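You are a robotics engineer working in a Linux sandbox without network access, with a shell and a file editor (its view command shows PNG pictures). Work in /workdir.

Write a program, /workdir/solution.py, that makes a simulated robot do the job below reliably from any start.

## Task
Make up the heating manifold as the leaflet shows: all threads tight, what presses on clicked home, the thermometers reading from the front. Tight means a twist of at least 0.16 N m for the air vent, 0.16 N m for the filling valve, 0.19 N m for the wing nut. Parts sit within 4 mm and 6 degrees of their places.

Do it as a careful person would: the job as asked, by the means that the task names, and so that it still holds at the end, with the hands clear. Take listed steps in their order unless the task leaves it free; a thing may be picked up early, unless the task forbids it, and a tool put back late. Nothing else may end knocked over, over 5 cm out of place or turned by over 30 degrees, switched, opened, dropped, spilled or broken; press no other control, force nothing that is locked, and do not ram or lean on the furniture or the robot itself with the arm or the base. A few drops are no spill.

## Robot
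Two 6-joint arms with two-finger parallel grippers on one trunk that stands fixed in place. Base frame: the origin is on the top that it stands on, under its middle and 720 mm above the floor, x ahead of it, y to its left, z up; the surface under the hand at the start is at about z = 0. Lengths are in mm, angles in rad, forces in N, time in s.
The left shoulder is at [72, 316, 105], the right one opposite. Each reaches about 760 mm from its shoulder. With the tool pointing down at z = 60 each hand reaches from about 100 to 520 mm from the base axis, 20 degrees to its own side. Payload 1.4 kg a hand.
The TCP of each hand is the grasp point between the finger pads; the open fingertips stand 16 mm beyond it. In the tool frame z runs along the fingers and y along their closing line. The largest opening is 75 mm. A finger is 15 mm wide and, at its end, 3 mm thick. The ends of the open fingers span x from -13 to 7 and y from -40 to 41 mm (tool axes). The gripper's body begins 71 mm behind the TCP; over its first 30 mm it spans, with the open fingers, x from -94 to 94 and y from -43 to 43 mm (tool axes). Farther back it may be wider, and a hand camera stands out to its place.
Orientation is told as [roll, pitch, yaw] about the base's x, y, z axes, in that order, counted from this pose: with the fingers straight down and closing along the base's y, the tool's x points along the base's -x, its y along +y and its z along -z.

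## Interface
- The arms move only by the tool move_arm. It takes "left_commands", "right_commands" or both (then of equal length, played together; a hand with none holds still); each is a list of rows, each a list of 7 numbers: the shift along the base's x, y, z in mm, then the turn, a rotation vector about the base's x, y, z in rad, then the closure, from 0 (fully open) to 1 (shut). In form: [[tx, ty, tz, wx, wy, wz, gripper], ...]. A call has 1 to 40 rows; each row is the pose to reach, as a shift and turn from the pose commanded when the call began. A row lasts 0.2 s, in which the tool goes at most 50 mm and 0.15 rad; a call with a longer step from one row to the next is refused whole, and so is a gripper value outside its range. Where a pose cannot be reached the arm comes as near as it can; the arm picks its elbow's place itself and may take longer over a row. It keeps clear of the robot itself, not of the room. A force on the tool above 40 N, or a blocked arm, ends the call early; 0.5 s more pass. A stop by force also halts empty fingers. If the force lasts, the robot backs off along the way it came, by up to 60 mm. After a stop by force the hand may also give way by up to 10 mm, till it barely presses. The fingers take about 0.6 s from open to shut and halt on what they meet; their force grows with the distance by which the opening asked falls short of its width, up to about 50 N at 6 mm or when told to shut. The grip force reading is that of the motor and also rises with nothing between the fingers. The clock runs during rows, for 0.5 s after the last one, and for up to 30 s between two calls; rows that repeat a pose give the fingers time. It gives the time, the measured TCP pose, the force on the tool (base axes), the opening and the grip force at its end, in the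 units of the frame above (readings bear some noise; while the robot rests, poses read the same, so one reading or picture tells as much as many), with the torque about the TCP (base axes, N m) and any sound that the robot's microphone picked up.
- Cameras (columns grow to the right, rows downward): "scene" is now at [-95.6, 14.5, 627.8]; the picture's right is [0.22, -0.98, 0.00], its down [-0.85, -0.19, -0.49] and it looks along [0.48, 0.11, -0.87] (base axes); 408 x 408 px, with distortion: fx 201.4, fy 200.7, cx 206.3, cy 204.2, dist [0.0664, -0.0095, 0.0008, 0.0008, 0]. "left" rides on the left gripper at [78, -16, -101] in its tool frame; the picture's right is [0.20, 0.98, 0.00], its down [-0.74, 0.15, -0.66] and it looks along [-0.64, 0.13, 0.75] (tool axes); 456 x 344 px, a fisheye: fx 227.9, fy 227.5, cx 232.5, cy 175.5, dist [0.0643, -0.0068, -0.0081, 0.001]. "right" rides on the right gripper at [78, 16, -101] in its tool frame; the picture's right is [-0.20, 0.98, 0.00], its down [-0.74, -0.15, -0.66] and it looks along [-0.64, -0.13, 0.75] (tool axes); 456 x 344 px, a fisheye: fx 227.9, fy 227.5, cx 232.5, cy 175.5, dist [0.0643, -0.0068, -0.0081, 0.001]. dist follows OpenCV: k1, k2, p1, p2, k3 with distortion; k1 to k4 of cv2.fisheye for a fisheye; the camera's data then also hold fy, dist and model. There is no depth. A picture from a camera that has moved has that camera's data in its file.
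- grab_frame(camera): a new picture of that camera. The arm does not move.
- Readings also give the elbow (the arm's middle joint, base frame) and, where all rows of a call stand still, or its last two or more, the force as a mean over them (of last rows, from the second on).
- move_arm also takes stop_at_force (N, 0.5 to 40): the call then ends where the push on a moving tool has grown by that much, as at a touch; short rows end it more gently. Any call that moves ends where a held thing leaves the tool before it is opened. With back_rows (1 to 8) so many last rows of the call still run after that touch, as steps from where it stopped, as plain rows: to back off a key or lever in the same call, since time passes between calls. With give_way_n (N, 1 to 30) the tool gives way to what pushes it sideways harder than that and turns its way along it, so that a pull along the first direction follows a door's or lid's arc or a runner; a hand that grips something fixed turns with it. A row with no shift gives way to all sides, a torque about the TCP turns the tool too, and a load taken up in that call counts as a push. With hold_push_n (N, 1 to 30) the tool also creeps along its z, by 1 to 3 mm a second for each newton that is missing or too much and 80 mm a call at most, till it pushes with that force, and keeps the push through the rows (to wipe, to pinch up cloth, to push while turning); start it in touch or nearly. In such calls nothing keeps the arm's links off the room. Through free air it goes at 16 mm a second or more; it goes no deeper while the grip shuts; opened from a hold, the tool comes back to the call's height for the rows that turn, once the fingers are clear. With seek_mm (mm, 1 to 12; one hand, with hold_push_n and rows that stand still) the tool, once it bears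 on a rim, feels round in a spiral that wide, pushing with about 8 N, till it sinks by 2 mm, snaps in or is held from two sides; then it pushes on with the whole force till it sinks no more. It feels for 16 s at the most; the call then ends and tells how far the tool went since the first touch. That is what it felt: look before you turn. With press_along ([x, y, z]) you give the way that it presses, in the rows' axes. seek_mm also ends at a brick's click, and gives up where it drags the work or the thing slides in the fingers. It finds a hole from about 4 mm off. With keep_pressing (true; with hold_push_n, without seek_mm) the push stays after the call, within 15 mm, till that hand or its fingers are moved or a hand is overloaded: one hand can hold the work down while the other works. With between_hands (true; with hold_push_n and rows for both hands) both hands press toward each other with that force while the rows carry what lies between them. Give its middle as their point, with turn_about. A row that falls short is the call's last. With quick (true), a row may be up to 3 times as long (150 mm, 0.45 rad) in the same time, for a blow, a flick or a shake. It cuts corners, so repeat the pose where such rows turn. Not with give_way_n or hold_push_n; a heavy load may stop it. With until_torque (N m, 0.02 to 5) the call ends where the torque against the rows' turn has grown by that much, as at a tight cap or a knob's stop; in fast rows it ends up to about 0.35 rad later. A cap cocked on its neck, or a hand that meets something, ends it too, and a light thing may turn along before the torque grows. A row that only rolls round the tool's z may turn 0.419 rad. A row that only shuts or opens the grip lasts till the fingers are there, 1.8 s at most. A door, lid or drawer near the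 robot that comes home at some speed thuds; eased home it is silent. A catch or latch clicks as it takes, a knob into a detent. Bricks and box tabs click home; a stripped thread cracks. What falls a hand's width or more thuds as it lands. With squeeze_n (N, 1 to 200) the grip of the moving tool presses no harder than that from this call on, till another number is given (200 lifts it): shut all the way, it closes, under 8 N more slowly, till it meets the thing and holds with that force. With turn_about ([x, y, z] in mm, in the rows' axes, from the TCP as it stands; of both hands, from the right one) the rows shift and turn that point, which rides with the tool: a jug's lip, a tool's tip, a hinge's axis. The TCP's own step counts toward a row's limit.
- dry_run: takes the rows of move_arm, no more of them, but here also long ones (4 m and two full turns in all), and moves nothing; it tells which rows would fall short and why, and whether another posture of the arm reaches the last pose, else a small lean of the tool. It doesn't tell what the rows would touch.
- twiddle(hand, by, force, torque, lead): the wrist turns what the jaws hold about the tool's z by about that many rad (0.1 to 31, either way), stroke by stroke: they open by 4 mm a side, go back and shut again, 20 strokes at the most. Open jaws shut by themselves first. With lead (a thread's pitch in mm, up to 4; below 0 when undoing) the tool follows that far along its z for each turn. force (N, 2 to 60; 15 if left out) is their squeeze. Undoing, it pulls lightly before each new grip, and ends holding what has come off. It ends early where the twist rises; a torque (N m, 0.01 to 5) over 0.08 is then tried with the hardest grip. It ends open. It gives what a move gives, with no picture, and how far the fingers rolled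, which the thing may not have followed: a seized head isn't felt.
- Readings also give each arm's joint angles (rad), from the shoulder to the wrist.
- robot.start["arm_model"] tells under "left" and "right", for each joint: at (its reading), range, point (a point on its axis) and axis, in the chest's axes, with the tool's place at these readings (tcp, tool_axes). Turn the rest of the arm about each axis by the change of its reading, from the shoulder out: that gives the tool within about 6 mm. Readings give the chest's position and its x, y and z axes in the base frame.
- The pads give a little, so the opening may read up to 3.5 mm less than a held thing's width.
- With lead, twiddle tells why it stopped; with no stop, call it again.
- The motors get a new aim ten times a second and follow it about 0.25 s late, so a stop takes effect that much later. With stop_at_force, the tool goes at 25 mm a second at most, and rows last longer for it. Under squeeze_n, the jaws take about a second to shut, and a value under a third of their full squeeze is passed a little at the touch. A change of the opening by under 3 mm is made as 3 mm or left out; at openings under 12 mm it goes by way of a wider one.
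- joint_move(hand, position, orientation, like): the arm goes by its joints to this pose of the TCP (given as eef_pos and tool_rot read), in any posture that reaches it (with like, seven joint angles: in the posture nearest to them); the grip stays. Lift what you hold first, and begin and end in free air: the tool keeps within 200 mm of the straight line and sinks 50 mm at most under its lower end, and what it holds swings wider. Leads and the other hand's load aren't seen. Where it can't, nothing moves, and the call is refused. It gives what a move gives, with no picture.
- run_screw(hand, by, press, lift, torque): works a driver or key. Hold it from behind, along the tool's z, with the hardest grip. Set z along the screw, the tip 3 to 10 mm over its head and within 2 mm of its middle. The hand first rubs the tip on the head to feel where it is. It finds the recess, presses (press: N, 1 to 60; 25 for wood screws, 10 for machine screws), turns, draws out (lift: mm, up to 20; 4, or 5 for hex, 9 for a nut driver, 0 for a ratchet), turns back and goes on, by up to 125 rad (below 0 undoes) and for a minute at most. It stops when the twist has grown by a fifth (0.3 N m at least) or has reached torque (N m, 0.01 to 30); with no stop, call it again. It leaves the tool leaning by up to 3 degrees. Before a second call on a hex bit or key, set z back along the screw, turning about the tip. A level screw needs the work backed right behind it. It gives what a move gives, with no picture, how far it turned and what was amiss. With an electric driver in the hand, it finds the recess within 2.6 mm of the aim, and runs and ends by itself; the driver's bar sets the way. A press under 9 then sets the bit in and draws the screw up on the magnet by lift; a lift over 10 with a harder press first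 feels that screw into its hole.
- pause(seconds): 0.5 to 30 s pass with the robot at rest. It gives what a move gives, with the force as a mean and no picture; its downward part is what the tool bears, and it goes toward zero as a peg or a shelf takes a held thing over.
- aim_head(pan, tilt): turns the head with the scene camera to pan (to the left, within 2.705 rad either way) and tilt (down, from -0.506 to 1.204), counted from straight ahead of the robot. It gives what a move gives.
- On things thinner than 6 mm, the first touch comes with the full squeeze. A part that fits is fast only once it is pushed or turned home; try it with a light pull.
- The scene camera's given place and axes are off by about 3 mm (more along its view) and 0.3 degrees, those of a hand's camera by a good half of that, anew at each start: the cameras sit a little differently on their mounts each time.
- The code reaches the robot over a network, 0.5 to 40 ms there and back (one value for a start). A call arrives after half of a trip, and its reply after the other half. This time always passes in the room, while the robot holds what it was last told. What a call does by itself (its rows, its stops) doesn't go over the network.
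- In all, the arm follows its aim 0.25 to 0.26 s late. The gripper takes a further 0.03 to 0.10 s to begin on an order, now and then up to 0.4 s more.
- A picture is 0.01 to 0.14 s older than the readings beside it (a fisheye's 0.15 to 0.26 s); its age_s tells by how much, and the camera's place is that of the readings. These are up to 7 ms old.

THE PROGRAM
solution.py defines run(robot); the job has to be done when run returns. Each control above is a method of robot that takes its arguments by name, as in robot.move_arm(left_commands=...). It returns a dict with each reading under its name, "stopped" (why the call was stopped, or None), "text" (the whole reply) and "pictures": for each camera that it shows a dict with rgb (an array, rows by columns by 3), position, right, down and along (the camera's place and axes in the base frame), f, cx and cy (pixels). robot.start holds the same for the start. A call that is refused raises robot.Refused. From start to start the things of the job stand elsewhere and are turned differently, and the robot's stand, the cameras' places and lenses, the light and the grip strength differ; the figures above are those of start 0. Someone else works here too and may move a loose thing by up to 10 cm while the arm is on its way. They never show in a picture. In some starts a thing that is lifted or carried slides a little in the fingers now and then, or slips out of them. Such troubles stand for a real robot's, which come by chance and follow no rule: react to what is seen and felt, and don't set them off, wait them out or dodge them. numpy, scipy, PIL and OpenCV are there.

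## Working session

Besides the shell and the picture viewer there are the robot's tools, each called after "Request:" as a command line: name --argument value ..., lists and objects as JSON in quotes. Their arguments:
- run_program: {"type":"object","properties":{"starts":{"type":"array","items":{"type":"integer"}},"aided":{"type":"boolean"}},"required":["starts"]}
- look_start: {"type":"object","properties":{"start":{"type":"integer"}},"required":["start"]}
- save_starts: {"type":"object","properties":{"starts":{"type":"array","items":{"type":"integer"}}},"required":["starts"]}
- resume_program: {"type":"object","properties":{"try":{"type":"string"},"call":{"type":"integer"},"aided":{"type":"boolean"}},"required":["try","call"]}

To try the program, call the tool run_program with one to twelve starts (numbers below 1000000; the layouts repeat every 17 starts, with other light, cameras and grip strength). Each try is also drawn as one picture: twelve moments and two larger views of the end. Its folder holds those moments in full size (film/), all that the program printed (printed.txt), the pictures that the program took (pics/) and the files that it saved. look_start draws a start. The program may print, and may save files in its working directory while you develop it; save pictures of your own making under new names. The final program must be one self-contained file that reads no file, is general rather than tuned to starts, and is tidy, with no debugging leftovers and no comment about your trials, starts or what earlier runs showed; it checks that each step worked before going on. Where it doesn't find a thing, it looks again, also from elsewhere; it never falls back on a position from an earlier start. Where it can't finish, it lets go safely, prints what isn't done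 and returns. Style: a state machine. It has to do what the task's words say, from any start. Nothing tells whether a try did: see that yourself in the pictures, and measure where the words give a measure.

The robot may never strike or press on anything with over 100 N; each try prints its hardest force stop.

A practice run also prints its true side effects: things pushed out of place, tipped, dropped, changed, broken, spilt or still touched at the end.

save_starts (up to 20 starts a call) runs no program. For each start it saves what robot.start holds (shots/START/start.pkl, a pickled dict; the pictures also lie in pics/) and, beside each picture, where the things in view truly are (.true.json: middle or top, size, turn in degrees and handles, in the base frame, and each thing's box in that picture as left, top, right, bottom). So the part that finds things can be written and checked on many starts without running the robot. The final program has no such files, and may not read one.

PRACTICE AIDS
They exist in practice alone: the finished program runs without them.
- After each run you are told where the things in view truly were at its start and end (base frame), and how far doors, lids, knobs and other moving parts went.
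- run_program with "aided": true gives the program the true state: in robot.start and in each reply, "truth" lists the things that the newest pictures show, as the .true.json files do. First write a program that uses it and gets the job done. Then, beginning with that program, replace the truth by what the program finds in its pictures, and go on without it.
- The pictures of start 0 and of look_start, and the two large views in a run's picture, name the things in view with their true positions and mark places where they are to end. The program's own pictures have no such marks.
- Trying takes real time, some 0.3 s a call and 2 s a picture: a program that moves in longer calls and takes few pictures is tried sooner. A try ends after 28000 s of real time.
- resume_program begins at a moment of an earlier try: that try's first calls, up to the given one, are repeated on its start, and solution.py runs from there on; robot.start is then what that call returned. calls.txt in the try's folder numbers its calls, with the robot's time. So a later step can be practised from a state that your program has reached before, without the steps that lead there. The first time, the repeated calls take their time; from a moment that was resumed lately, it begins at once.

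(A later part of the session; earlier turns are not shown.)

```bash
cd /workdir; ls; wc -l src/*; ls dev | tr '\n' ' '; ls runs 2>/dev/null | tail -5; cat dev/mk.sh; cat dev/logger.py
```

```text
bak
dev
pics
runs
shots
solution.py
src
start0
v
   108 src/a_geom.py
   136 src/b_shape.py
   222 src/c_parts.py
   237 src/d_vision.py
    68 src/e_kin.py
   392 src/f_arm.py
   311 src/g_room.py
   268 src/h_plan.py
   241 src/i_bench.py
   181 src/j_hands.py
   240 src/k_join.py
   202 src/l_job.py
  2606 total
aimchk.py base.py c1.py c2.py c3.py c4.py c5.py c6.py cl.py cls.py crops.py ed.py ev.py exhead.py expl1.py expl2.py expl3.py expl4.py fake.py flex.py jq.py k1.py lag.py lg.sh logger.py mk.sh models.py p1.py pv.py replay.py rf.py rs.py sh.py sk.py sv.py t1.py t10.py t11.py t12.py t13.py t14.py t15.py t16.py t17.py t18.py t19.py t2.py t20.py t21.py t22.py t23.py t24.py t25.py t26.py t27.py t28.py t29.py t3.py t30.py t31.py t32.py t33.py t4.py t40.py t41.py t42.py t43.py t44.py t45.py t46.py t47.py t48.py t49.py t5.py t50.py t51.py t52.py t6.py t60.py t61.py t62.py t63.py t64.py t65.py t66.py t66b.py t67.py t68.py t69.py t69b.py t7.py t8.py t9.py tk.py vw.py x_a.py x_b.py x_joint.py x_skip.py x_survey.py zoom.py 017_start0
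017_start1
017_start2
017_start3
017_start7
#!/bin/bash
# usage: mk.sh [extra dev files appended]
cd /workdir; cat src/*.py "$@" > solution.py


# ---- development logging
import pickle, time, io, base64, zlib, traceback
np.set_printoptions(precision=3, suppress=True, linewidth=200)
_LOG = open('log.txt', 'w'); _PICS = []; _T0 = time.time(); _ROB = {}
def _fmt(x):
    if isinstance(x, (list, tuple)) and len(x) and all(isinstance(v, (int, float)) for v in x): x = np.array(x, float)
    if isinstance(x, np.ndarray) and x.ndim == 1:
        if len(x) == 6 and np.abs(x[:3]).max() > 0.2: return '[%.1f %.1f %.1f|%.3f %.3f %.3f]' % tuple(x)
        return '[' + ' '.join('%.3g' % round(v, 3) for v in x) + ']'
    return '%.3g' % round(x, 3) if isinstance(x, float) else str(x)
def log(*a):
    _LOG.write('%4.0f %3d ' % (_ROB.get('t', 0), _ROB.get('n', 0)) + ' '.join(map(_fmt, a)) + '\n'); _LOG.flush()
class Spy:
    def __init__(s, r): s._r = r; s.start = r.start; s.Refused = r.Refused; s.f = open('calls.pkl', 'wb')
    def __getattr__(s, k):
        def call(**kw):
            o = getattr(s._r, k)(**kw); _ROB['n'] = _ROB.get('n', 0) + 1; _ROB['t'] = o.get('t', _ROB.get('t', 0))
            if k == 'grab_frame': _ROB['pic'] = o['pictures'][kw['camera']]
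            else:
                pickle.dump((_ROB['n'], k, kw, {a: b for a, b in o.items() if a != 'pictures'}), s.f); s.f.flush()
                odd = [l for l in o['text'].split('\n') if l and not l.startswith(('t:', 'left_', 'right_', 'chest', 'head pan', 'left joints allow', 'right joints allow', 'every row', 'stops so far'))]
                if odd: log('    !', k, ' / '.join(odd)[:400])
            return o
        return call
_look = Arm.look; _PF = open('pics.pkl', 'wb')
def look(self):
    p = _look(self); d = dict(_ROB['pic']); d['rgb'] = cv2.imencode('.jpg', d['rgb'][..., ::-1], [cv2.IMWRITE_JPEG_QUALITY, 97, cv2.IMWRITE_JPEG_SAMPLING_FACTOR, cv2.IMWRITE_JPEG_SAMPLING_FACTOR_444])[1]
    pickle.dump(dict(n=_ROB['n'], data=d, pose=p.pose, mount=self.mount, width=self.width, hand=self.hand, q=self.slackened(), held=self.held, load=self.load and self.load.kind.name, state=_ROB['dump']() if 'dump' in _ROB else None), _PF); _PF.flush()
    return p
Arm.look = look
def dump(b):
    r = b.room
    return dict(plate=r.plate and r.plate.pose, leaflet=r.leaflet and r.leaflet.pose, parts=[(p.kind.name, p.pose, p.merit, p.place and p.place.label, any(p is a.load for a in b.arms)) for p in r.parts],
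                arms=[(a.error, a.mount, a.sense, a.q) for a in b.arms], place=b.place and b.place.label)
def checkpoint(b):
    class P(pickle.Pickler):
        def persistent_id(s, o):
            if isinstance(o, type) and globals().get(o.__name__) is o: return ('g', o.__name__)
            if isinstance(o, Kind): return ('k', o.name)
            if isinstance(o, Spy): return ('r', 0)
            if isinstance(o, Planner): return ('p', 0)
            if isinstance(o, Shape):
                if o is LEAFLET: return ('g', 'LEAFLET')
                for k in KINDS.values():
                    if k.shape is o: return ('s', k.name)
            if isinstance(o, np.ndarray) and o.ndim == 3 and o.size > 1e5: return ('z', o.shape)
    f = io.BytesIO(); P(f).dump((b, _ROB['n'])); open('ck_%04d.bin' % _ROB['n'], 'wb').write(zlib.compress(f.getvalue())); log('checkpoint', _ROB['n'])
def restore(robot, blob):
    class U(pickle.Unpickler):
        def persistent_load(s, i):
            t, v = i
            return globals()[v] if t == 'g' else KINDS[v] if t == 'k' else KINDS[v].shape if t == 's' else robot if t == 'r' else np.broadcast_to(np.float32(0), v) if t == 'z' else None
    b, _ROB['n'] = U(io.BytesIO(zlib.decompress(base64.b64decode(blob)))).load(); b.planner = Planner(b.room); _ROB['dump'] = lambda: dump(b)
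    return b
CK = None
def SKIP(b): return ()
_choose, _survey = Job.choose, Job.survey
def survey(b):
    s = _survey(b); pickle.dump(dump(b), open('state.pkl', 'wb'))
    log('SURVEYED', ' '.join('%s(%d,%d)%.2f' % (p.kind.name.split()[-1][:5], *p.middle[:2], p.merit) for p in b.room.parts))
    skip = SKIP(b); log('SKIP', skip); b.ck = -1
    for p in b.places:
        if any(w in p.label for w in skip): p.tries = 1000
    return s
def choose(b):
    n = sum(p.done for p in b.places)
    if n != getattr(b, 'ck', -1): b.ck = n; b.built = None, None; checkpoint(b)
    return _choose(b)
Job.choose, Job.survey = choose, survey
def run(robot):
    b = restore(Spy(robot), CK) if CK else Job(Spy(robot)); _ROB['dump'] = lambda: dump(b); state = b.choose if CK else None
    for _ in range(6):
        try: b.run(state); break
        except Exception:
            log('EXCEPTION', traceback.format_exc()); b.trouble = None; b.in_a_row += 2; state = b.recover
            if b.place: b.place.tries += 7
    log('END', [p.label for p in b.places if not p.done and p.tries < 1000], 'setbacks', b.setbacks)
```

```bash
cd /workdir; cat src/f_arm.py
```

```text
# ---------------------------------------------------------------------------------------------- an arm

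STIFFNESS = np.array([80e3, 80e3, 80e3, 10e3, 10e3, 10e3])
FLEX = np.array([1.0, 1.2, 2.5, 5.0, 5.0, 5.0]) * 1e-6
FRICTION = np.array([0.005, 0.008, 0.019, 0.0215, 0.0185, 0.0145])
SCATTER = np.array([0.0013, 0.008, 0.008, 0.003, 0.0022, 0.0025])
PLAY = np.array([0.0025, 0.0015, 0.001, 0.001, 0.001, 0.0015])
SCRUB_PUSH = 4.5
USUAL_ERROR = np.r_[np.zeros(6), 0, 0, -4, 0, -0.018, 0, 0.005, 0.008, 0.008]
ERROR_SPREAD = np.r_[0.012, 0.015, 0.02, 0.05, 0.035, 0.05, 10, 10, 4, 0.01, 0.008, 0.012, 0.004, 0.008, 0.006]


class Trouble(Exception):
    """A step didn't go as planned; the state machine decides how to go on."""


class NoWay(Trouble):
    """A place can't be come at; the arm is still in free air."""


class Unseen(Trouble):
    """The manifold is not where it was thought to be."""


def say(*words):
    print(*words, flush=True)


def reported_pose(reply, hand):
    roll, pitch, yaw = reply[hand + '_tool_rot']
    return pose(reply[hand + '_eef_pos'], rotation(yaw * EZ) @ rotation(pitch * EY) @ rotation(roll * EX) @ TOOL_DOWN)


def roll_pitch_yaw(T):
    R = T[:3, :3] @ TOOL_DOWN
    return [math.atan2(R[2, 1], R[2, 2]), -math.asin(R[2, 0]), math.atan2(R[1, 0], R[0, 0])]


class Arm:
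    """One arm: its readings, the error of those readings, and moves that allow for the joints' friction.

    Joint angles are as the motors read them; tool poses are true ones. error holds the joints' offsets, the shift
    and turn of the trunk, and the sag of three joints.
    """

    def __init__(self, robot, hand):
        self.robot, self.hand = robot, hand
        self.error, self.sense = USUAL_ERROR.copy(), np.zeros(6)
        self.mount = self.told_mount = inverse(reported_pose(robot.start, hand)) @ Picture(robot.start['pictures'][hand]).pose
        self.q = self.aim = backward(hand, reported_pose(robot.start, hand))
        self.opening, self.adrift = OPEN, True
        self.load, self.held, self.firm, self.heard = None, None, True, ''
        self.note(robot.start)

    def note(self, reply, aims=()):
        """Takes in the readings after a call that led through these aims."""
        q = refined(self.hand, np.delete(reply[self.hand + '_joint angles'], 2), reported_pose(reply, self.hand), 0.0004)
        middle, band = self.aim_for(q, 0) - q, self.friction(q)
        for aim in aims:
            step = np.clip(self.q, aim - middle - band, aim - middle + band) - self.q
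            self.sense, self.q = np.clip(self.sense + step / PLAY, -1, 1), self.q + step
        if not len(aims):
            self.sense = np.clip(self.sense + (q - self.q) / PLAY, -1, 1)
        self.q, self.reply = q, reply
        self.width, self.twist = reply[self.hand + '_width'], reply[self.hand + '_moment'][2]
        self.push = reply.get(self.hand + '_mean force', reply[self.hand + '_force'])[2]
        self.heard += str(reply.get('heard') or '')

    @staticmethod
    def deviation(q, error):
        fore, pitch = np.sin(q[..., 1] + q[..., 2] - CRANK), np.sin(q[..., 1:4].sum(-1))
        sag = np.zeros_like(q)
        sag[..., 1:4] = error[12:] * np.stack([np.sin(q[..., 1]) + 0.6 * fore, fore + 0.33 * pitch, pitch], -1)
        return error[:6] + sag

    def slackened(self):
        """The joint angles less the play that the last movement has left and the flex under the load."""
        return self.q - PLAY * self.sense - FLEX * self.bearing(self.q)

    def tool(self, q=None, error=None, links=False):
        q, error = self.slackened() if q is None else q, self.error if error is None else error
        T, centres = forward(self.hand, q + self.deviation(q, error), True)
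        trunk = self.trunk(error)
        return (trunk @ T, apply(trunk, centres)) if links else trunk @ T

    @staticmethod
    def trunk(error):
        return nudged(shift(z=CHEST), error[6:12]) @ shift(z=-CHEST)

    def joints(self, T):
        q = backward(self.hand, inverse(self.trunk(self.error)) @ T)
        return q - self.deviation(q, self.error)

    def near_joints(self, T):
        """Joint angles that put the TCP at T, with the tool leaning outward where the wrist can't bend far enough."""
        T = np.array(T)
        for _ in range(5):
            q = self.joints(T)
            excess = np.clip(np.maximum(q[..., 3] - HIGHEST[3] + 0.07, 0.2 * (LOWEST[2] + 0.07 - q[..., 2])), 0, 0.3)
            turn = SIDE[self.hand] * q[..., 0]
            axis = np.cross(np.stack([np.sin(turn), -np.cos(turn), 0 * turn], -1)[..., None, :], -np.eye(3))
            lean = 0.6 * excess[..., None, None]
            T[..., :3, :3] = (np.eye(3) + np.sin(lean) * axis + (1 - np.cos(lean)) * axis @ axis) @ T[..., :3, :3]
        return self.joints(T)

    def rows(self, aims, opening, step=44.0):
        """Rows for move_arm that lead from the present aim through these aims, and the aim of each row."""
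        dense = [self.aim]
        for goal in aims:
            for count in itertools.count(1):
                piece = np.linspace(dense[-1], goal, count + 1)
                T = forward(self.hand, piece)
                if (np.linalg.norm(np.diff(T[:, :3, 3], axis=0), axis=1).max() < step
                        and np.linalg.norm(np.diff(T[:, :3, :3], axis=0), axis=(1, 2)).max() < step / 230):
                    break
            dense += list(piece[1:])
        T = forward(self.hand, np.array(dense))
        steps = np.array([difference(A, T[0]) for A in T])
        for before, step in zip(steps, steps[1:]):
            if length(step[3:] - before[3:]) > pi:
                step[3:] -= 2 * pi * unit(step[3:])
        return [[*map(float, step), 1 - opening / OPEN] for step in steps[1:]], dense[1:]

    def send(self, aims, opening=None, rest=0, step=44.0, **options):
        """Leads the motors' aim through the given joint angles, then lets rest rows pass."""
        self.opening = self.opening if opening is None else float(np.clip(opening, 0, OPEN))
        aims = [np.clip(q, LOWEST + 0.004, HIGHEST - 0.004) for q in aims]
        aims += aims[-1:] * rest
        while aims:
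            rows, aims = self.rows(aims, self.opening, step)
            count = next((k for k, row in enumerate(rows) if k == 40 or length(row[3:6]) > 2.9), len(rows))
            self.note(self.robot.move_arm(**{self.hand + '_commands': rows[:count]}, **options), aims[:count])
            if self.reply['stopped'] or 'short' in self.reply['text']:
                self.aim, self.adrift = self.q, True
                raise Trouble(f"the {self.hand} arm was stopped ({self.reply['stopped'] or 'it fell short'})")
            self.aim, aims = aims[count - 1], aims[count:]

    def would_pass(self, path):
        """Whether the robot's own guard lets the arm follow this path."""
        rows = self.rows(path, self.opening, 70.0)[0]
        rows = rows[::-1][::math.ceil(len(rows) / 40)][::-1]
        try:
            return 'short' not in self.robot.dry_run(**{self.hand + '_commands': rows})['text']
        except self.robot.Refused:
            return False

    def anchor(self):
        """Sets the motors' aim outright: move_arm only shifts it, and after a stop or a long way it is not quite known."""
        aim = np.clip(self.aim_for(self.q, 0) if self.adrift else self.aim, LOWEST + 0.01, HIGHEST - 0.01)
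        T, self.adrift = forward(self.hand, aim), False
        try:
            self.note(self.robot.joint_move(hand=self.hand, position=T[:3, 3].tolist(), orientation=roll_pitch_yaw(T),
                                            like=np.insert(aim, 2, 0).tolist()))
            self.aim = aim
        except self.robot.Refused as refusal:
            say('trouble:', refusal)

    def back_off(self, height, opening):
        """After a stop: eases off, sets the fingers and goes straight up."""
        self.anchor()
        self.grip(opening)
        self.rise(height)

    def torques(self, q, force, point, torque=(0, 0, 0)):
        """The joints' torques (N mm) with which the tool exerts a force at this point of its own, and a torque."""
        lever = forward(self.hand, q)[:3, :3] @ point
        return jacobian(self.hand, q).T @ np.r_[force, np.cross(lever, force) + torque]

    def lead(self, q, force, point, torque=(0, 0, 0)):
        """How far the aim must run ahead of q for the tool to exert them without moving."""
        return self.torques(q, force, point, torque) * (1 / STIFFNESS + FLEX)

    def bearing(self, q):
        """The joints' torques that carry the load."""
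        if self.load is None:
            return np.zeros(6)
        return self.torques(q, self.load.kind.weight * EZ, apply(self.held, self.load.kind.middle))

    def friction(self, q):
        """How far each joint lags behind its aim; at the shoulder this grows with the weight that it bears."""
        weight = abs(sin(q[1]) + 0.6 * sin(q[1] + q[2] - CRANK) + 0.2 * sin(q[1:4].sum()))
        return FRICTION + np.eye(6)[1] * 0.016 * weight

    def aim_for(self, q, way):
        """The aim that brings the joints to q when they move this way (-1, 0 or 1 each)."""
        band = self.friction(q)
        return q + self.bearing(q) / STIFFNESS + way * band - 0.2 * (band - FRICTION)

    def follow(self, path, opening=None, rest=3, step=44.0, exact=False):
        """Moves along a path of postures, each joint's aim running ahead by its lag; exact takes that up before each leg."""
        aims, last, way = [], self.q, np.zeros(6)
        for q in path:
            q = q + FLEX * self.bearing(q)
            before, way = way, np.where(np.abs(q - last) > 0.004, np.sign(q - last), 0)
            aims += [self.aim_for(last, 0.8 * way)] * int(exact and (way != before).any()) + [self.aim_for(q, way)]
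            last = q
        self.send(aims, opening, rest, step)

    def jog(self, steps, extra=0.0):
        """A small move of some joints, while the others stay at rest in the middle of their friction."""
        start, way = self.q, np.sign(steps)
        count = int(np.abs(steps).max() / 0.012) + 2
        self.send([self.aim_for(start + t * steps, way * min(1.0, 0.75 + t)) + t * way * extra
                   for t in np.linspace(0, 1, count)], rest=3)

    def raised(self, q, heights):
        """The postures with the TCP at these heights straight above that of q; far out, only shoulder and wrist move."""
        start, postures = forward(self.hand, q)[:3, 3], np.tile(q, (len(heights), 1))
        outward = (start - arm_base(self.hand)) * (1, 1, 0)
        if length(outward) < 190:
            return backward(self.hand, np.array([shift(z=h) @ forward(self.hand, q) for h in heights]))
        outward = unit(outward)
        for _ in range(4):
            T, centres = forward(self.hand, postures, True)
            miss = start + np.outer(heights, EZ) - T[:, :3, 3]
            shoulder, knuckle = (T[:, :3, 3] - centres[:, k] for k in (0, 2))
            postures[:, 1] -= miss[:, 2] / np.maximum(shoulder @ outward, 90)
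            miss = start - forward(self.hand, postures)[:, :3, 3]
            postures[:, 3] -= miss @ outward / np.maximum(-knuckle[:, 2], 150)
            postures[:, 3] = np.minimum(postures[:, 3], max(q[3], HIGHEST[3] - 0.04))
        return postures

    def correction(self, goal, point, slack):
        """Joint steps that bring the tool to goal, and the miss that remains if only the shoulder moves.

        point is the tool's point that matters most, slack what may be missed there (3 shifts, 3 turns). The shoulder
        is always free, as it makes the last way down; other joints move only where that is worth their scatter.
        """
        lowered, offset = self.slackened(), shift(*point)
        for _ in range(3):
            lowered[1] += (goal @ offset - self.tool(lowered) @ offset)[2, 3] / self.sink(lowered, point)
        T = self.tool(lowered)
        J = self.rates(lowered, point)
        miss = difference(goal @ offset, T @ offset)
        A, b, best = J / slack[:, None], miss / slack, (np.inf, None)
        for mask in itertools.product((0, 1), (1,), (0, 1), (0, 1), (0, 1), (0, 1)):
            steps = np.linalg.solve((A.T @ A) * np.outer(mask, mask) + np.eye(6) * 50, (A.T @ b) * mask)
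            noise = (np.delete(A, 2, 0) * SCATTER * mask)[:, [0, 2, 3, 4, 5]]
            cost = length(b - A @ steps) ** 2 + (noise ** 2).sum() + 0.15 * sum(mask)
            best = min(best, (cost, steps), key=lambda pair: pair[0])
        return best[1] + lowered - self.slackened(), miss

    def rates(self, q, point):
        """The shift of a point of the tool and the tool's turn for a unit step of each joint."""
        J = jacobian(self.hand, q)
        J[:3] += np.cross(J[3:].T, forward(self.hand, q)[:3, :3] @ point).T
        return J

    def sink(self, q, point):
        """How far a point of the tool moves up for a unit step of the shoulder."""
        T, centres = forward(self.hand, q, True)
        return -max(float((apply(T, point) - centres[0]) @ unit(centres[0] - arm_base(self.hand))), 60.0)

    def approach(self, goal, point, slack, above, opening=None):
        """From over goal, comes straight down till the tool is this far above it."""
        q, height = self.slackened() + self.correction(goal, point, slack)[0], (self.tool() - goal)[2, 3]
        self.follow(self.raised(q, np.linspace(height, above, int(abs(height - above) / 15) + 2)), opening, step=14.0, exact=True)

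    def rise(self, height, opening=None):
        heights = np.linspace(0, height, int(height / 12) + 2)[1:]
        self.follow(self.raised(self.slackened(), heights), opening, step=16.0, exact=True)

    def steer(self, goal, point, slack, tries=6):
        """Trims the posture until lowering the shoulder alone leads to goal. Gives the miss that remains."""
        extra = np.zeros(6)
        for _ in range(tries):
            steps, miss = self.correction(goal, point, slack)
            steps[1], start = 0, self.q
            if not steps.any() or length(miss / slack) < 1:
                return miss
            self.jog(steps + PLAY * (np.sign(steps) - self.sense) * (steps != 0), extra)
            stuck = (steps != 0) & ((self.q - start) * np.sign(steps) < 0.4 * np.abs(steps))
            extra = np.where(stuck, extra + 0.18 * FRICTION, extra / 2)
        return self.correction(goal, point, slack)[1]

    def lower(self, height, point, within=1.5):
        """Lowers a point of the tool to this height with the shoulder alone; gives how far above it stays."""
        for attempt in range(3):
            above = apply(self.tool(), point)[2] - height
            if above < within or attempt == 2:
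                return above
            self.jog(np.eye(6)[1] * above / -self.sink(self.q, point), 0.005 * attempt)

    def scrub(self, point, radius, turn, first):
        """Rubs the load to and fro on the rim that it rests on, with the wrist; says whether it has sunk in.

        The strokes form a star of this radius that begins at the heading first; turn is a wiggle about the upright.
        """
        centre, drag, top = self.q, 1.2, None
        J = self.rates(centre, point)
        wrist = np.vstack([np.zeros((3, 3)), np.linalg.pinv(J[[0, 1, 5], 3:] * [[1], [1], [100]], 0.02) * (1, 1, 100)])
        for k in range(11):
            reach = (radius + 0.45 * drag + 0.5) * (k > 0)
            azimuth = first + (k - 1) * 0.8 * pi + (k > 5) * 0.2 * pi
            start, goal = self.q, centre + wrist @ (reach * cos(azimuth), reach * sin(azimuth), turn * (k % 3 - 1))
            goal[:3] = start[:3]
            stroke, way = (J[:3] @ (goal - start)) * (1, 1, 0), np.tanh((goal - start) / 0.003) + np.eye(6)[1]
            force = drag * unit(stroke) * (k > 0) - SCRUB_PUSH * EZ
            lead = self.torques(start, force, point) / STIFFNESS
            self.send([self.aim_for(start + t * (goal - start), way) + lead for t in (0.25, 0.5, 0.75, 1)], rest=1)
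            height, short = apply(self.tool(), point)[2], (J[:3] @ (goal - self.q)) @ unit(stroke)
            log('     scrub', k, 'at', (J[:3] @ (self.q - centre)), 'short', short, 'drag', drag, 'F', self.push)
            top = height if top is None else top
            if height < top - 3:
                break
            drag = float(np.clip(drag + 0.17 * short * (k > 0), 0.3, 7))
        self.send([self.aim_for(np.r_[self.q[:3], centre[3:]], np.eye(6)[1])], rest=2)
        return height < top - 3

    def bear_down(self, point, most):
        """Pushes the load straight down, harder and harder till it is heard to snap home, and eases off again."""
        q = self.q
        for force in np.arange(8, most + 4, 3):
            self.send([self.aim_for(q, 0) + self.lead(q, -force * EZ, point)], rest=3)
            log('     press', force, 'F', self.push, 'z', apply(self.tool(), point)[2], self.heard)
            if self.snapped() or self.push > most:
                break
        q = self.q - FLEX * self.torques(self.q, -force * EZ, point)
        self.send([self.aim_for(q, 0) + self.lead(q, -f * EZ, point) for f in np.linspace(force, 0, 5)], rest=2)

    def snapped(self):
        return 'snap' in self.heard or 'click' in self.heard

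    def grip(self, opening):
        self.send([self.aim_for(self.q, 0)], opening, rest=3)

    def look(self):
        """A picture from the hand's camera, with the camera's true pose and the hand's own shape."""
        picture = Picture(self.robot.grab_frame(camera=self.hand)['pictures'][self.hand])
        self.q = refined(self.hand, self.q, picture.pose @ inverse(self.told_mount), 0.001)
        picture.arm, picture.q, picture.opening = self, self.slackened(), self.width
        picture.update()
        return picture

    def find_mount(self, pictures):
        """Measures where the camera really sits on the hand, from how it sees the fingers."""
        steps = []
        for picture in pictures:
            shape, T = picture.hand[0]
            fit = fit_edges(picture, shape, T, information([2.5] * 3 + [0.003] * 3), ground=ANY, spans=(12, 8, 5, 3, 2))
            if fit.support > 0.7:
                steps.append(difference(inverse(fit.pose), self.mount))
        if steps:
            self.mount = nudged(self.mount, np.median(steps, 0))


class Calibration:
    """Fits the errors of both arms' readings to what their cameras have seen.

    sightings are (picture, Fit) of the plate. landmarks are parts at rest, each with the height of its middle and a
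    list of (picture, ray); the rays must meet at that height. The arms share all errors but the joints' offsets.
    """

    def __init__(self, arms):
        self.arms, self.sightings, self.landmarks = arms, [], []
        self.usual, self.spread = (np.r_[v[:6], v] for v in (USUAL_ERROR, ERROR_SPREAD))
        self.errors = self.usual.copy()

    def share(self, arm, errors):
        first = 6 * self.arms.index(arm)
        return np.r_[errors[first:first + 6], errors[12:]]

    def solve(self, plate):
        steps = self.spread * 1e-3
        for _ in range(3):
            @functools.lru_cache(None)
            def cameras(view):
                return np.array([view.arm.tool(view.q, self.share(view.arm, self.errors + step))
                                 for step in (0, *np.diag(steps))]) @ view.arm.mount

            terms = []
            for view, fit in self.sightings:
                seen = inverse(cameras(view)) @ plate
                J = np.array([difference(T, seen[0]) for T in seen[1:]]).T / steps
                spread = 4 * fit.cov + J[:, :12] @ J[:, :12].T * 0.0015 ** 2 + np.diag([0.2] * 3 + [6e-6] * 3)
                terms.append((J, difference(fit.pose, seen[0]), np.linalg.inv(spread)))
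            for height, views in self.landmarks:
                T = np.array([cameras(view) for view, _ in views])
                rays = np.einsum('neij,nj->nei', T[..., :3, :3], np.array([ray for _, ray in views]))
                p = (T[..., :3, 3] + rays * (height - T[..., 2:3, 3]) / rays[..., 2:])[..., :2]
                for spot in p - p.mean(0):
                    terms.append(((spot[1:] - spot[0]).T / steps, -spot[0], np.eye(2) / 1.3 ** 2))
            matrix = np.diag(1 / self.spread ** 2)
            vector = matrix @ (self.usual - self.errors)
            for J, miss, weight in terms:
                weight = weight / max(1.0, math.sqrt(miss @ weight @ miss / len(miss)) / 2)
                matrix, vector = matrix + J.T @ weight @ J, vector + J.T @ weight @ miss
            self.errors = self.errors + np.linalg.solve(matrix, vector)
        for arm in self.arms:
            arm.error = self.share(arm, self.errors)
```

```bash
cd /workdir; cat src/j_hands.py src/l_job.py
```

```text
# ------------------------------------------------------------------------------------- handling parts

PAD = np.array([0.0, 0.0, 8.0])
GRASP_SLACK = np.array([1.8, 1.8, 2, 0.06, 0.06, 0.05])
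WIDE_SPANS, NARROW_SPANS = (14, 9, 6, 4, 2.5, 2), (6, 4, 2.5, 2)


def dial_upright(part, picture, T):
    """The pose T of a part; that of a thermometer is turned to suit its dial, if the picture shows that clearly."""
    if not part.kind.dial:
        return T
    turned, clarity = dial_heading(picture, T)
    log('   dial', clarity, 'turn', difference(turned, T)[5])
    part.dial_read |= clarity > 0.45
    return turned if clarity > 0.45 else T


class Handling(Bench):
    """Taking parts up and setting them down, guided by the hand's camera."""

    def remeasure(self, part, picture, spans, reaches=()):
        """Fits a part anew where it is thought to lie, or else within one of these reaches of that.

        Says whether it is there, or may be, being hidden.
        """
        kind, bodies = part.kind, self.room.bodies(part)
        others = picture.hand + in_camera(picture, bodies)

        def quality(found):
            return found.fit.support * colour_share(picture, kind, found.fit.pose, others)[0] * (found.fit.count > 14)

        best = first = max((Sweep(picture, None).measure(kind, part.pose @ turn, others, spans) for turn in kind.mix_ups), key=quality)
        hidden = colour_share(picture, kind, inverse(picture.pose) @ part.pose, others)[1] < 0.45
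        for reach, enough in zip(reaches, (0.3, 0.3) if len(kind.rests) == 1 else (0.7, 0.3)):
            if quality(best) < enough and not hidden:
                rivals = Sweep(picture, bodies).parts(kind, lambda p: np.linalg.norm((p - part.middle)[:, :2], axis=1) < reach,
                                                      bodies, 3, self.room.floor(part.middle), 2 + reach / 50)
                best = max([best] + rivals, key=lambda f: quality(f) * math.sqrt(f.fit.count) * (1.15 if f is first else 1))
        log('   remeasure', kind.name, 'q', quality(best), 'first', quality(first), 'hidden', hidden, 'n', best.fit.count, 'moved', difference(best.pose, part.pose))
        if quality(best) < 0.3:
            return hidden
        part.pose, part.picture, part.merit = dial_upright(part, picture, best.pose), None, max(part.merit, quality(best))
        if not kind.round and part.rest is not kind.rests[0]:
            level = part.settled(part.middle + EZ)
            part.pose = shift(*(part.middle - apply(level, kind.middle))) @ level
        return True

    def locate(self, part, picture):
        """Measures a part and its loose neighbours in a picture from close by; says whether it may be there."""
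        for other in self.room.loose():
            if other is not part and length(other.middle - part.middle) < 110:
                self.remeasure(other, picture, (9, 6, 4, 2.5, 2))
        return self.remeasure(part, picture, WIDE_SPANS, (35, 140) if part.place is None else ())

    def forget(self, part, near):
        """Gives up a part that is not where it was thought to be; it is to be sought near this point."""
        self.room.parts.remove(part)
        self.trail = near
        if part.place is not None:
            part.place.part, part.place = None, None

    def take_hold(self, move):
        """Closes the fingers on the move's part."""
        arm, part, kind = move.arm, move.part, move.part.kind
        grasps, width = kind.grasps[kind.family == kind.family[move.number]], kind.widths[move.number]
        planned = part.pose @ kind.grasps[move.number]

        def nearest_grasp():
            grip = min(grasps, key=lambda G: length((part.pose @ G - planned)[:3, :3]))
            if kind.round or part.rest is kind.rests[0]:
                return grip
            tips = apply(part.pose @ grip, hand_balls(arm.hand, round(width))[:, :3])[:, 2].min() - self.room.floor(part.middle)
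            return grip @ shift(z=np.clip(tips - 0.8, 0, 3))

        self.hover(arm, planned, HOVER, move.opening)
        if not self.locate(part, arm.look()) and not self.room.doubted(part):
            self.room.phantoms.append(part)
            self.forget(part, part.middle)
            raise Trouble(f'the {kind.name} is not where it was')
        goal = part.pose @ nearest_grasp()
        if length(difference(goal, planned) / np.repeat([16, 0.3], 3)) > 1:
            raise Trouble(f'the {kind.name} lies otherwise than thought')
        arm.approach(goal, PAD, GRASP_SLACK, 7)
        self.remeasure(part, arm.look(), NARROW_SPANS)
        grip = nearest_grasp()
        goal = part.pose @ grip
        miss = arm.steer(goal, PAD, GRASP_SLACK)
        above = arm.lower(apply(goal, PAD)[2], PAD)
        off = difference(inverse(arm.tool()) @ goal, np.eye(4))
        arm.grip(0)
        log('  grip', kind.name, 'above', above, 'off', off, 'width', arm.width, 'of', width, 'loose', kind.loose[move.number])
        arm.firm = not kind.loose[move.number]
        if not (width - 6 if arm.firm else 4) < arm.width < width + 4:
            part.failures.append((arm.hand, goal))
            empty = arm.width < 4
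            arm.grip(move.opening)
            arm.rise(HOVER)
            if empty and part.merit < 0.35 or len(part.failures) > 3:
                self.room.phantoms.append(part)
                self.forget(part, part.middle)
            raise Trouble(f'the fingers did not close on the {kind.name} as they should')
        part.picture, part.views = None, []
        arm.load, arm.held = part, shift(off[0], 0, off[2]) @ spin(EY, off[4]) @ inverse(grip)

    def measure_hold(self, arm, picture, doubting=False):
        """Measures how a firmly held load sits in the fingers; unless it is on its seat, it may have slid far."""
        if arm.width < 3:
            raise Trouble(f'the {arm.load.kind.name} has slipped out of the fingers')
        if not arm.firm:
            return
        kind, to_camera = arm.load.kind, inverse(arm.mount)
        others = picture.hand + in_camera(picture, self.room.bodies())

        def fitted(T, give, spans):
            lever = apply(to_camera, PAD) - T[:3, 3]
            prior = information([give, 0.5, give, 0.012, give / 35, 0.012], to_camera[:3, :3], lever)
            twist = np.r_[0, 0, 0, T[:3, 2]] * 0.1 * (kind.joint == 'screw' and not kind.round)
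            return fit_edges(picture, kind.shape, T, np.linalg.inv(np.linalg.inv(prior) + np.outer(twist, twist)), others, spans=spans)

        fit = first = fitted(to_camera @ arm.held, 1.5, (10, 7, 4, 2.5, 2))
        if doubting or fit.support < 0.65 and arm.load.place is None:
            slides = [shift(x, 0, z) @ shift(*PAD) @ spin(EY, turn) @ shift(*-PAD)
                      for turn in (0, -0.3, 0.3) for x in (0, -8, 8) for z in (-6, 0, 7, 14)]
            fits = sorted((fitted(to_camera @ slide @ arm.held, 6, (14, 9, 5)) for slide in slides), key=lambda f: -f.count)
            fits = [fit] + [fitted(f.pose, 3, (7, 4, 2.5, 2)) for f in fits[:6]]
            fit = max(fits, key=lambda f: f.support ** 2 * f.count * (1.5 if f is first else 1))
        log('   hold', kind.name, 'sup', fit.support, 'first', first.support, 'n', fit.count, 'moved', difference(arm.mount @ fit.pose, arm.held), 'w', arm.width)
        if fit.support > (0.45 if fit is first else 0.6):
            arm.held = arm.mount @ inverse(picture.pose) @ dial_upright(arm.load, picture, picture.pose @ fit.pose)

    def carry(self, arm, targets, final, height):
        """Takes the load to this height over the best of the targets, and gives the number of that."""
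        for _ in range(4):
            k, _ = self.planner.placing(arm, arm.load, targets, inverse(arm.held), arm.width, final, 60)
            if k is None:
                break
            try:
                self.hover(arm, targets[k] @ inverse(arm.held), height)
                return k
            except NoWay:
                continue
        raise NoWay(f'there is no room to set the {arm.load.kind.name} down')

    @staticmethod
    def let_go(arm, T):
        """Opens the fingers on a part that rests at T, and leaves it."""
        arm.load.pose, arm.load = T, None
        arm.grip(arm.width + 16)
        arm.rise(HOVER)

    @staticmethod
    def landed(arm, poses):
        """These poses of the load, lowered till it, or else a finger, meets the bench."""
        fingers = apply(inverse(arm.held), hand_balls(arm.hand, round(arm.width + 12))[:16, :3])
        lowest = np.minimum(apply(poses, arm.load.shape.corners)[..., 2].min(1), apply(poses, fingers)[..., 2].min(1) + 1)
        return np.array([shift(z=-z) @ T for z, T in zip(lowest, poses)])

    def lay_down(self, arm, stops):
        """Sets the load down on the bench in one of these poses, or near one."""
        part, random = arm.load, self.planner.random
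        slack = np.array([4, 4, 2, 0.03, 0.03, min(0.1, 8 / part.kind.size.max())])
        stops = self.landed(arm, stops)
        try:
            k = self.carry(arm, stops, False, 30)
        except NoWay:
            steps = random.uniform(-1, 1, (60, 6)) * (12, 12, 0, 0, 0, 0.15)
            stops = np.array([nudged(stops[random.integers(len(stops))], step) for step in steps])
            stops = stops[self.planner.margins(part, stops) > 4]
            k = self.carry(arm, stops, False, 30)
        self.measure_hold(arm, arm.look())
        stop, point = self.landed(arm, stops[k:k + 1])[0], apply(arm.held, part.kind.middle)
        goal = stop @ inverse(arm.held)
        arm.approach(goal, point, slack, 8)
        miss = arm.steer(goal, point, slack)
        above = arm.lower(apply(goal, point)[2] - 2, point)
        log('  set down', part.kind.name, 'miss', miss, 'above', above, 'F', arm.push, 'lean', angle_between(stop[:3, 2], EZ))
        part.pose, part.failures = arm.tool() @ arm.held, []
        self.let_go(arm, part.settled(part.middle + EZ))
        self.locate(part, arm.look())


# --------------------------------------------------------------------------------------------- the job

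MOST_TRIES, MOST_SETBACKS = 14, 90


class Job(Joining):
    """The state machine. Each state is a method that gives the next one; any Trouble leads to recover.

    survey -> clear -> choose -> pick -> offer -> fasten -> check -> choose ... -> finish
    A part that is in the way, or can't be fitted as it lies, goes by set_down; one that is not found is sought in search.
    """

    def __init__(self, robot):
        super().__init__(robot)
        self.places = leaflet_places()
        self.place = self.move = self.trouble = None
        self.setbacks, self.in_a_row, self.shifts, self.searched = 0, 0, 0, set()

    def run(self, state=None):
        state = state or self.survey
        while state is not None:
            try:
                log('STATE', state.__name__)
                state = state()
            except (Trouble, self.robot.Refused) as trouble:
                say('trouble:', trouble)
                log('TROUBLE', trouble)
                self.trouble, self.setbacks, self.in_a_row = trouble, self.setbacks + 1, self.in_a_row + 1
                state = self.recover if self.setbacks < MOST_SETBACKS and self.in_a_row < 8 else self.finish

    def survey(self):
        self.take_stock()
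        return self.clear

    def clear(self):
        """Moves parts away from where the bars will overhang the plate."""
        room = self.room
        for part in room.loose() * (not room.mounted()):
            margin = 8 if 'bar' in part.kind.name or part.kind is self.places[0].kind else 32
            if part.merit > 0.2 and self.shifts < 10 and room.from_bars(apply(part.pose, part.kind.hull)).min() < margin:
                self.place = next(place for place in self.places if place.kind is part.kind)
                self.move, self.shifts = self.planner.plan(part, self.place.pose(room.plate), 1), self.shifts + 1
                log('CLEAR', part.kind.name, part.middle, self.move and self.move.cost)
                if self.move is not None:
                    return self.pick
        return self.choose

    def choose(self):
        """Takes up the leaflet's next step and plans the next move for it."""
        room = self.room
        place = next((place for place in self.places if not place.done and place.tries < MOST_TRIES), None)
        if place is None or place.base is not None and not place.base.done:
            return self.finish
        if place is not self.place:
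            self.planner.barred = []
        self.place, self.in_a_row = place, 0
        place.tries += 1
        parts = [place.part] if place.part else sorted(room.loose(place.kind), key=lambda part: -part.merit)
        parts = [part for part in parts if part.merit > 0.2] or parts[:place.kind in self.searched]
        self.move = None
        for part in sorted(parts, key=lambda part: length(part.middle - room.plate.pose[:3, 3]) - 400 * min(part.merit, 0.5)):
            move = self.planner.plan(part, place.pose(room.plate))
            if move is not None and (self.move is None or move.cost < self.move.cost):
                self.move = move
            if self.move is not None and self.move.cost < REGRASP_COST + 2:
                break
        if self.move is not None:
            m = self.move
            log('PLAN', place.label, m.part.middle, 'merit', m.part.merit, m.arm.hand, 'cost', m.cost, 'final', m.stops is None, 'tilt', angle_between((m.part.pose @ m.part.kind.grasps[m.number])[:3, 2], -EZ))
            return self.pick
        log('NO PLAN', place.label, [part.middle for part in parts])
        self.planner.barred = []
        self.places.sort(key=lambda other: (other.step, other is place))
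        for part in parts:
            if part.place is None:
                self.forget(part, part.middle)
        return self.search

    def search(self):
        self.look_for(self.place.kind, self.trail)
        self.searched.add(self.place.kind)
        self.place.tries += 2 * (not self.room.loose(self.place.kind))
        return self.choose

    def pick(self):
        arm, part = self.move.arm, self.move.part
        self.take_hold(self.move)
        self.in_a_row = 0
        if part.place is not None:
            arm.heard = ''
            self.sight_seat(arm, self.place)
            return self.fasten
        arm.rise(HOVER)
        self.measure_hold(arm, arm.look())
        return self.offer if self.move.stops is None else self.set_down

    def set_down(self):
        self.lay_down(self.move.arm, self.move.stops)
        return self.clear

    def offer(self):
        self.put_on(self.move.arm, self.place)
        self.place.part, self.move.part.place = self.move.part, self.place
        return self.fasten

    def fasten(self):
        arm, place = self.move.arm, self.place
        if place.kind.joint == 'lay':
            place.fast = True
        else:
            place.fast = self.press_home(arm, place) if place.kind.joint == 'press' else self.screw_home(arm, place)
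        self.let_go(arm, self.left_at(arm))
        return self.check

    def left_at(self, arm):
        """Where the load stands on its place."""
        place = self.place
        turn = heading((inverse(place.seen) @ arm.tool() @ arm.held)[:3, 0]) * (place.kind.joint == 'screw')
        return shift(z=max(0, self.above(arm, place)) * (not place.fast)) @ place.pose(self.room.plate) @ place.turn @ spin(EZ, turn)

    def check(self):
        """Looks at the part that has just been left on the manifold, and decides whether the step is done."""
        place, part = self.place, self.place.part
        seat = place.pose(self.room.plate) @ place.turn
        T = self.measure_seated(part, self.move.arm.look())
        if T is not None and place.kind.joint == 'lay':
            place.fast = length(T[:3, 3]) < 4.5 and length(difference(T, np.eye(4))[3:]) < 0.1
        elif T is not None:
            place.fast &= length(T[:2, 3]) < 8 and angle_between(T[:3, 2], EZ) < 0.2
        if place.fast:
            place.done = True
            if T is not None and not place.kind.round:
                part.pose = seat @ shift(*T[:2, 3] * ('bar' in place.label)) @ spin(EZ, heading(T[:3, 0]))
            say('done:', place.label)
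            log('DONE', place.label)
        elif T is None:
            self.forget(part, part.middle)
        else:
            part.pose = seat @ T
            if place.kind.joint == 'lay' or T[2, 3] > place.kind.entry - 2:
                part.place = place.part = None
            place.tries += 2
        return self.choose

    def recover(self):
        """Frees the arms after a setback, and goes on from what the hand then holds."""
        for arm in self.arms:
            part, place = arm.load, self.place
            if part is not None and part.place is not None:
                if self.above(arm, place) < place.kind.entry - 1 or arm.width < 3:
                    place.fast = arm.snapped()
                    part.pose, arm.load = self.left_at(arm), None
                else:
                    part.place = place.part = None
            if arm.load is None and place is not None and place.part is not None and arm is self.move.arm and not place.done:
                arm.back_off(HOVER, max(arm.opening, place.kind.widths[0] + 16))
                return self.check
            if arm.adrift:
                arm.back_off(30, 0 if arm.load else max(arm.opening, arm.width + 16))
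            if arm.load is not None and arm.width < 3:
                self.forget(part, arm.tool()[:3, 3])
                arm.load = None
        if not self.calibrated:
            return self.survey
        if isinstance(self.trouble, Unseen):
            self.planner.barred.append((self.move.arm, self.move.arm.q))
            self.find_manifold()
        if self.move is None or self.move.arm.load is None:
            return self.clear
        if self.move.stops is None and self.in_a_row < 2 and not isinstance(self.trouble, NoWay):
            return self.offer
        self.move.stops = self.refuges(self.move.part)
        return self.set_down

    def refuges(self, part):
        """Poses on the bench in which the load would lie as it did when it was taken up."""
        T = part.settled(part.middle + EZ)
        stops = self.planner.stations(part, [shift(*-T[:2, 3]) @ T])[0][0]
        if self.in_a_row > 3:
            self.planner.barred = []
        return np.r_[stops, T[None]] if self.room.from_bars(T[:3, 3]) > 40 else stops

    def finish(self):
        """Takes the hands clear, with nothing in them, and says what is not done."""
        for arm in self.arms:
            try:
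                if arm.load is not None and arm.load.place is None:
                    self.lay_down(arm, self.refuges(arm.load))
                elif arm.load is not None or arm.adrift:
                    arm.load = None
                    arm.back_off(HOVER, arm.width + 16)
                self.park(arm)
            except (Trouble, self.robot.Refused) as trouble:
                say('trouble:', trouble)
        undone = [place.label for place in self.places if not place.done]
        say('not done: ' + ', '.join(undone) if undone else 'the manifold is made up')


def run(robot):
    Job(robot).run()
```

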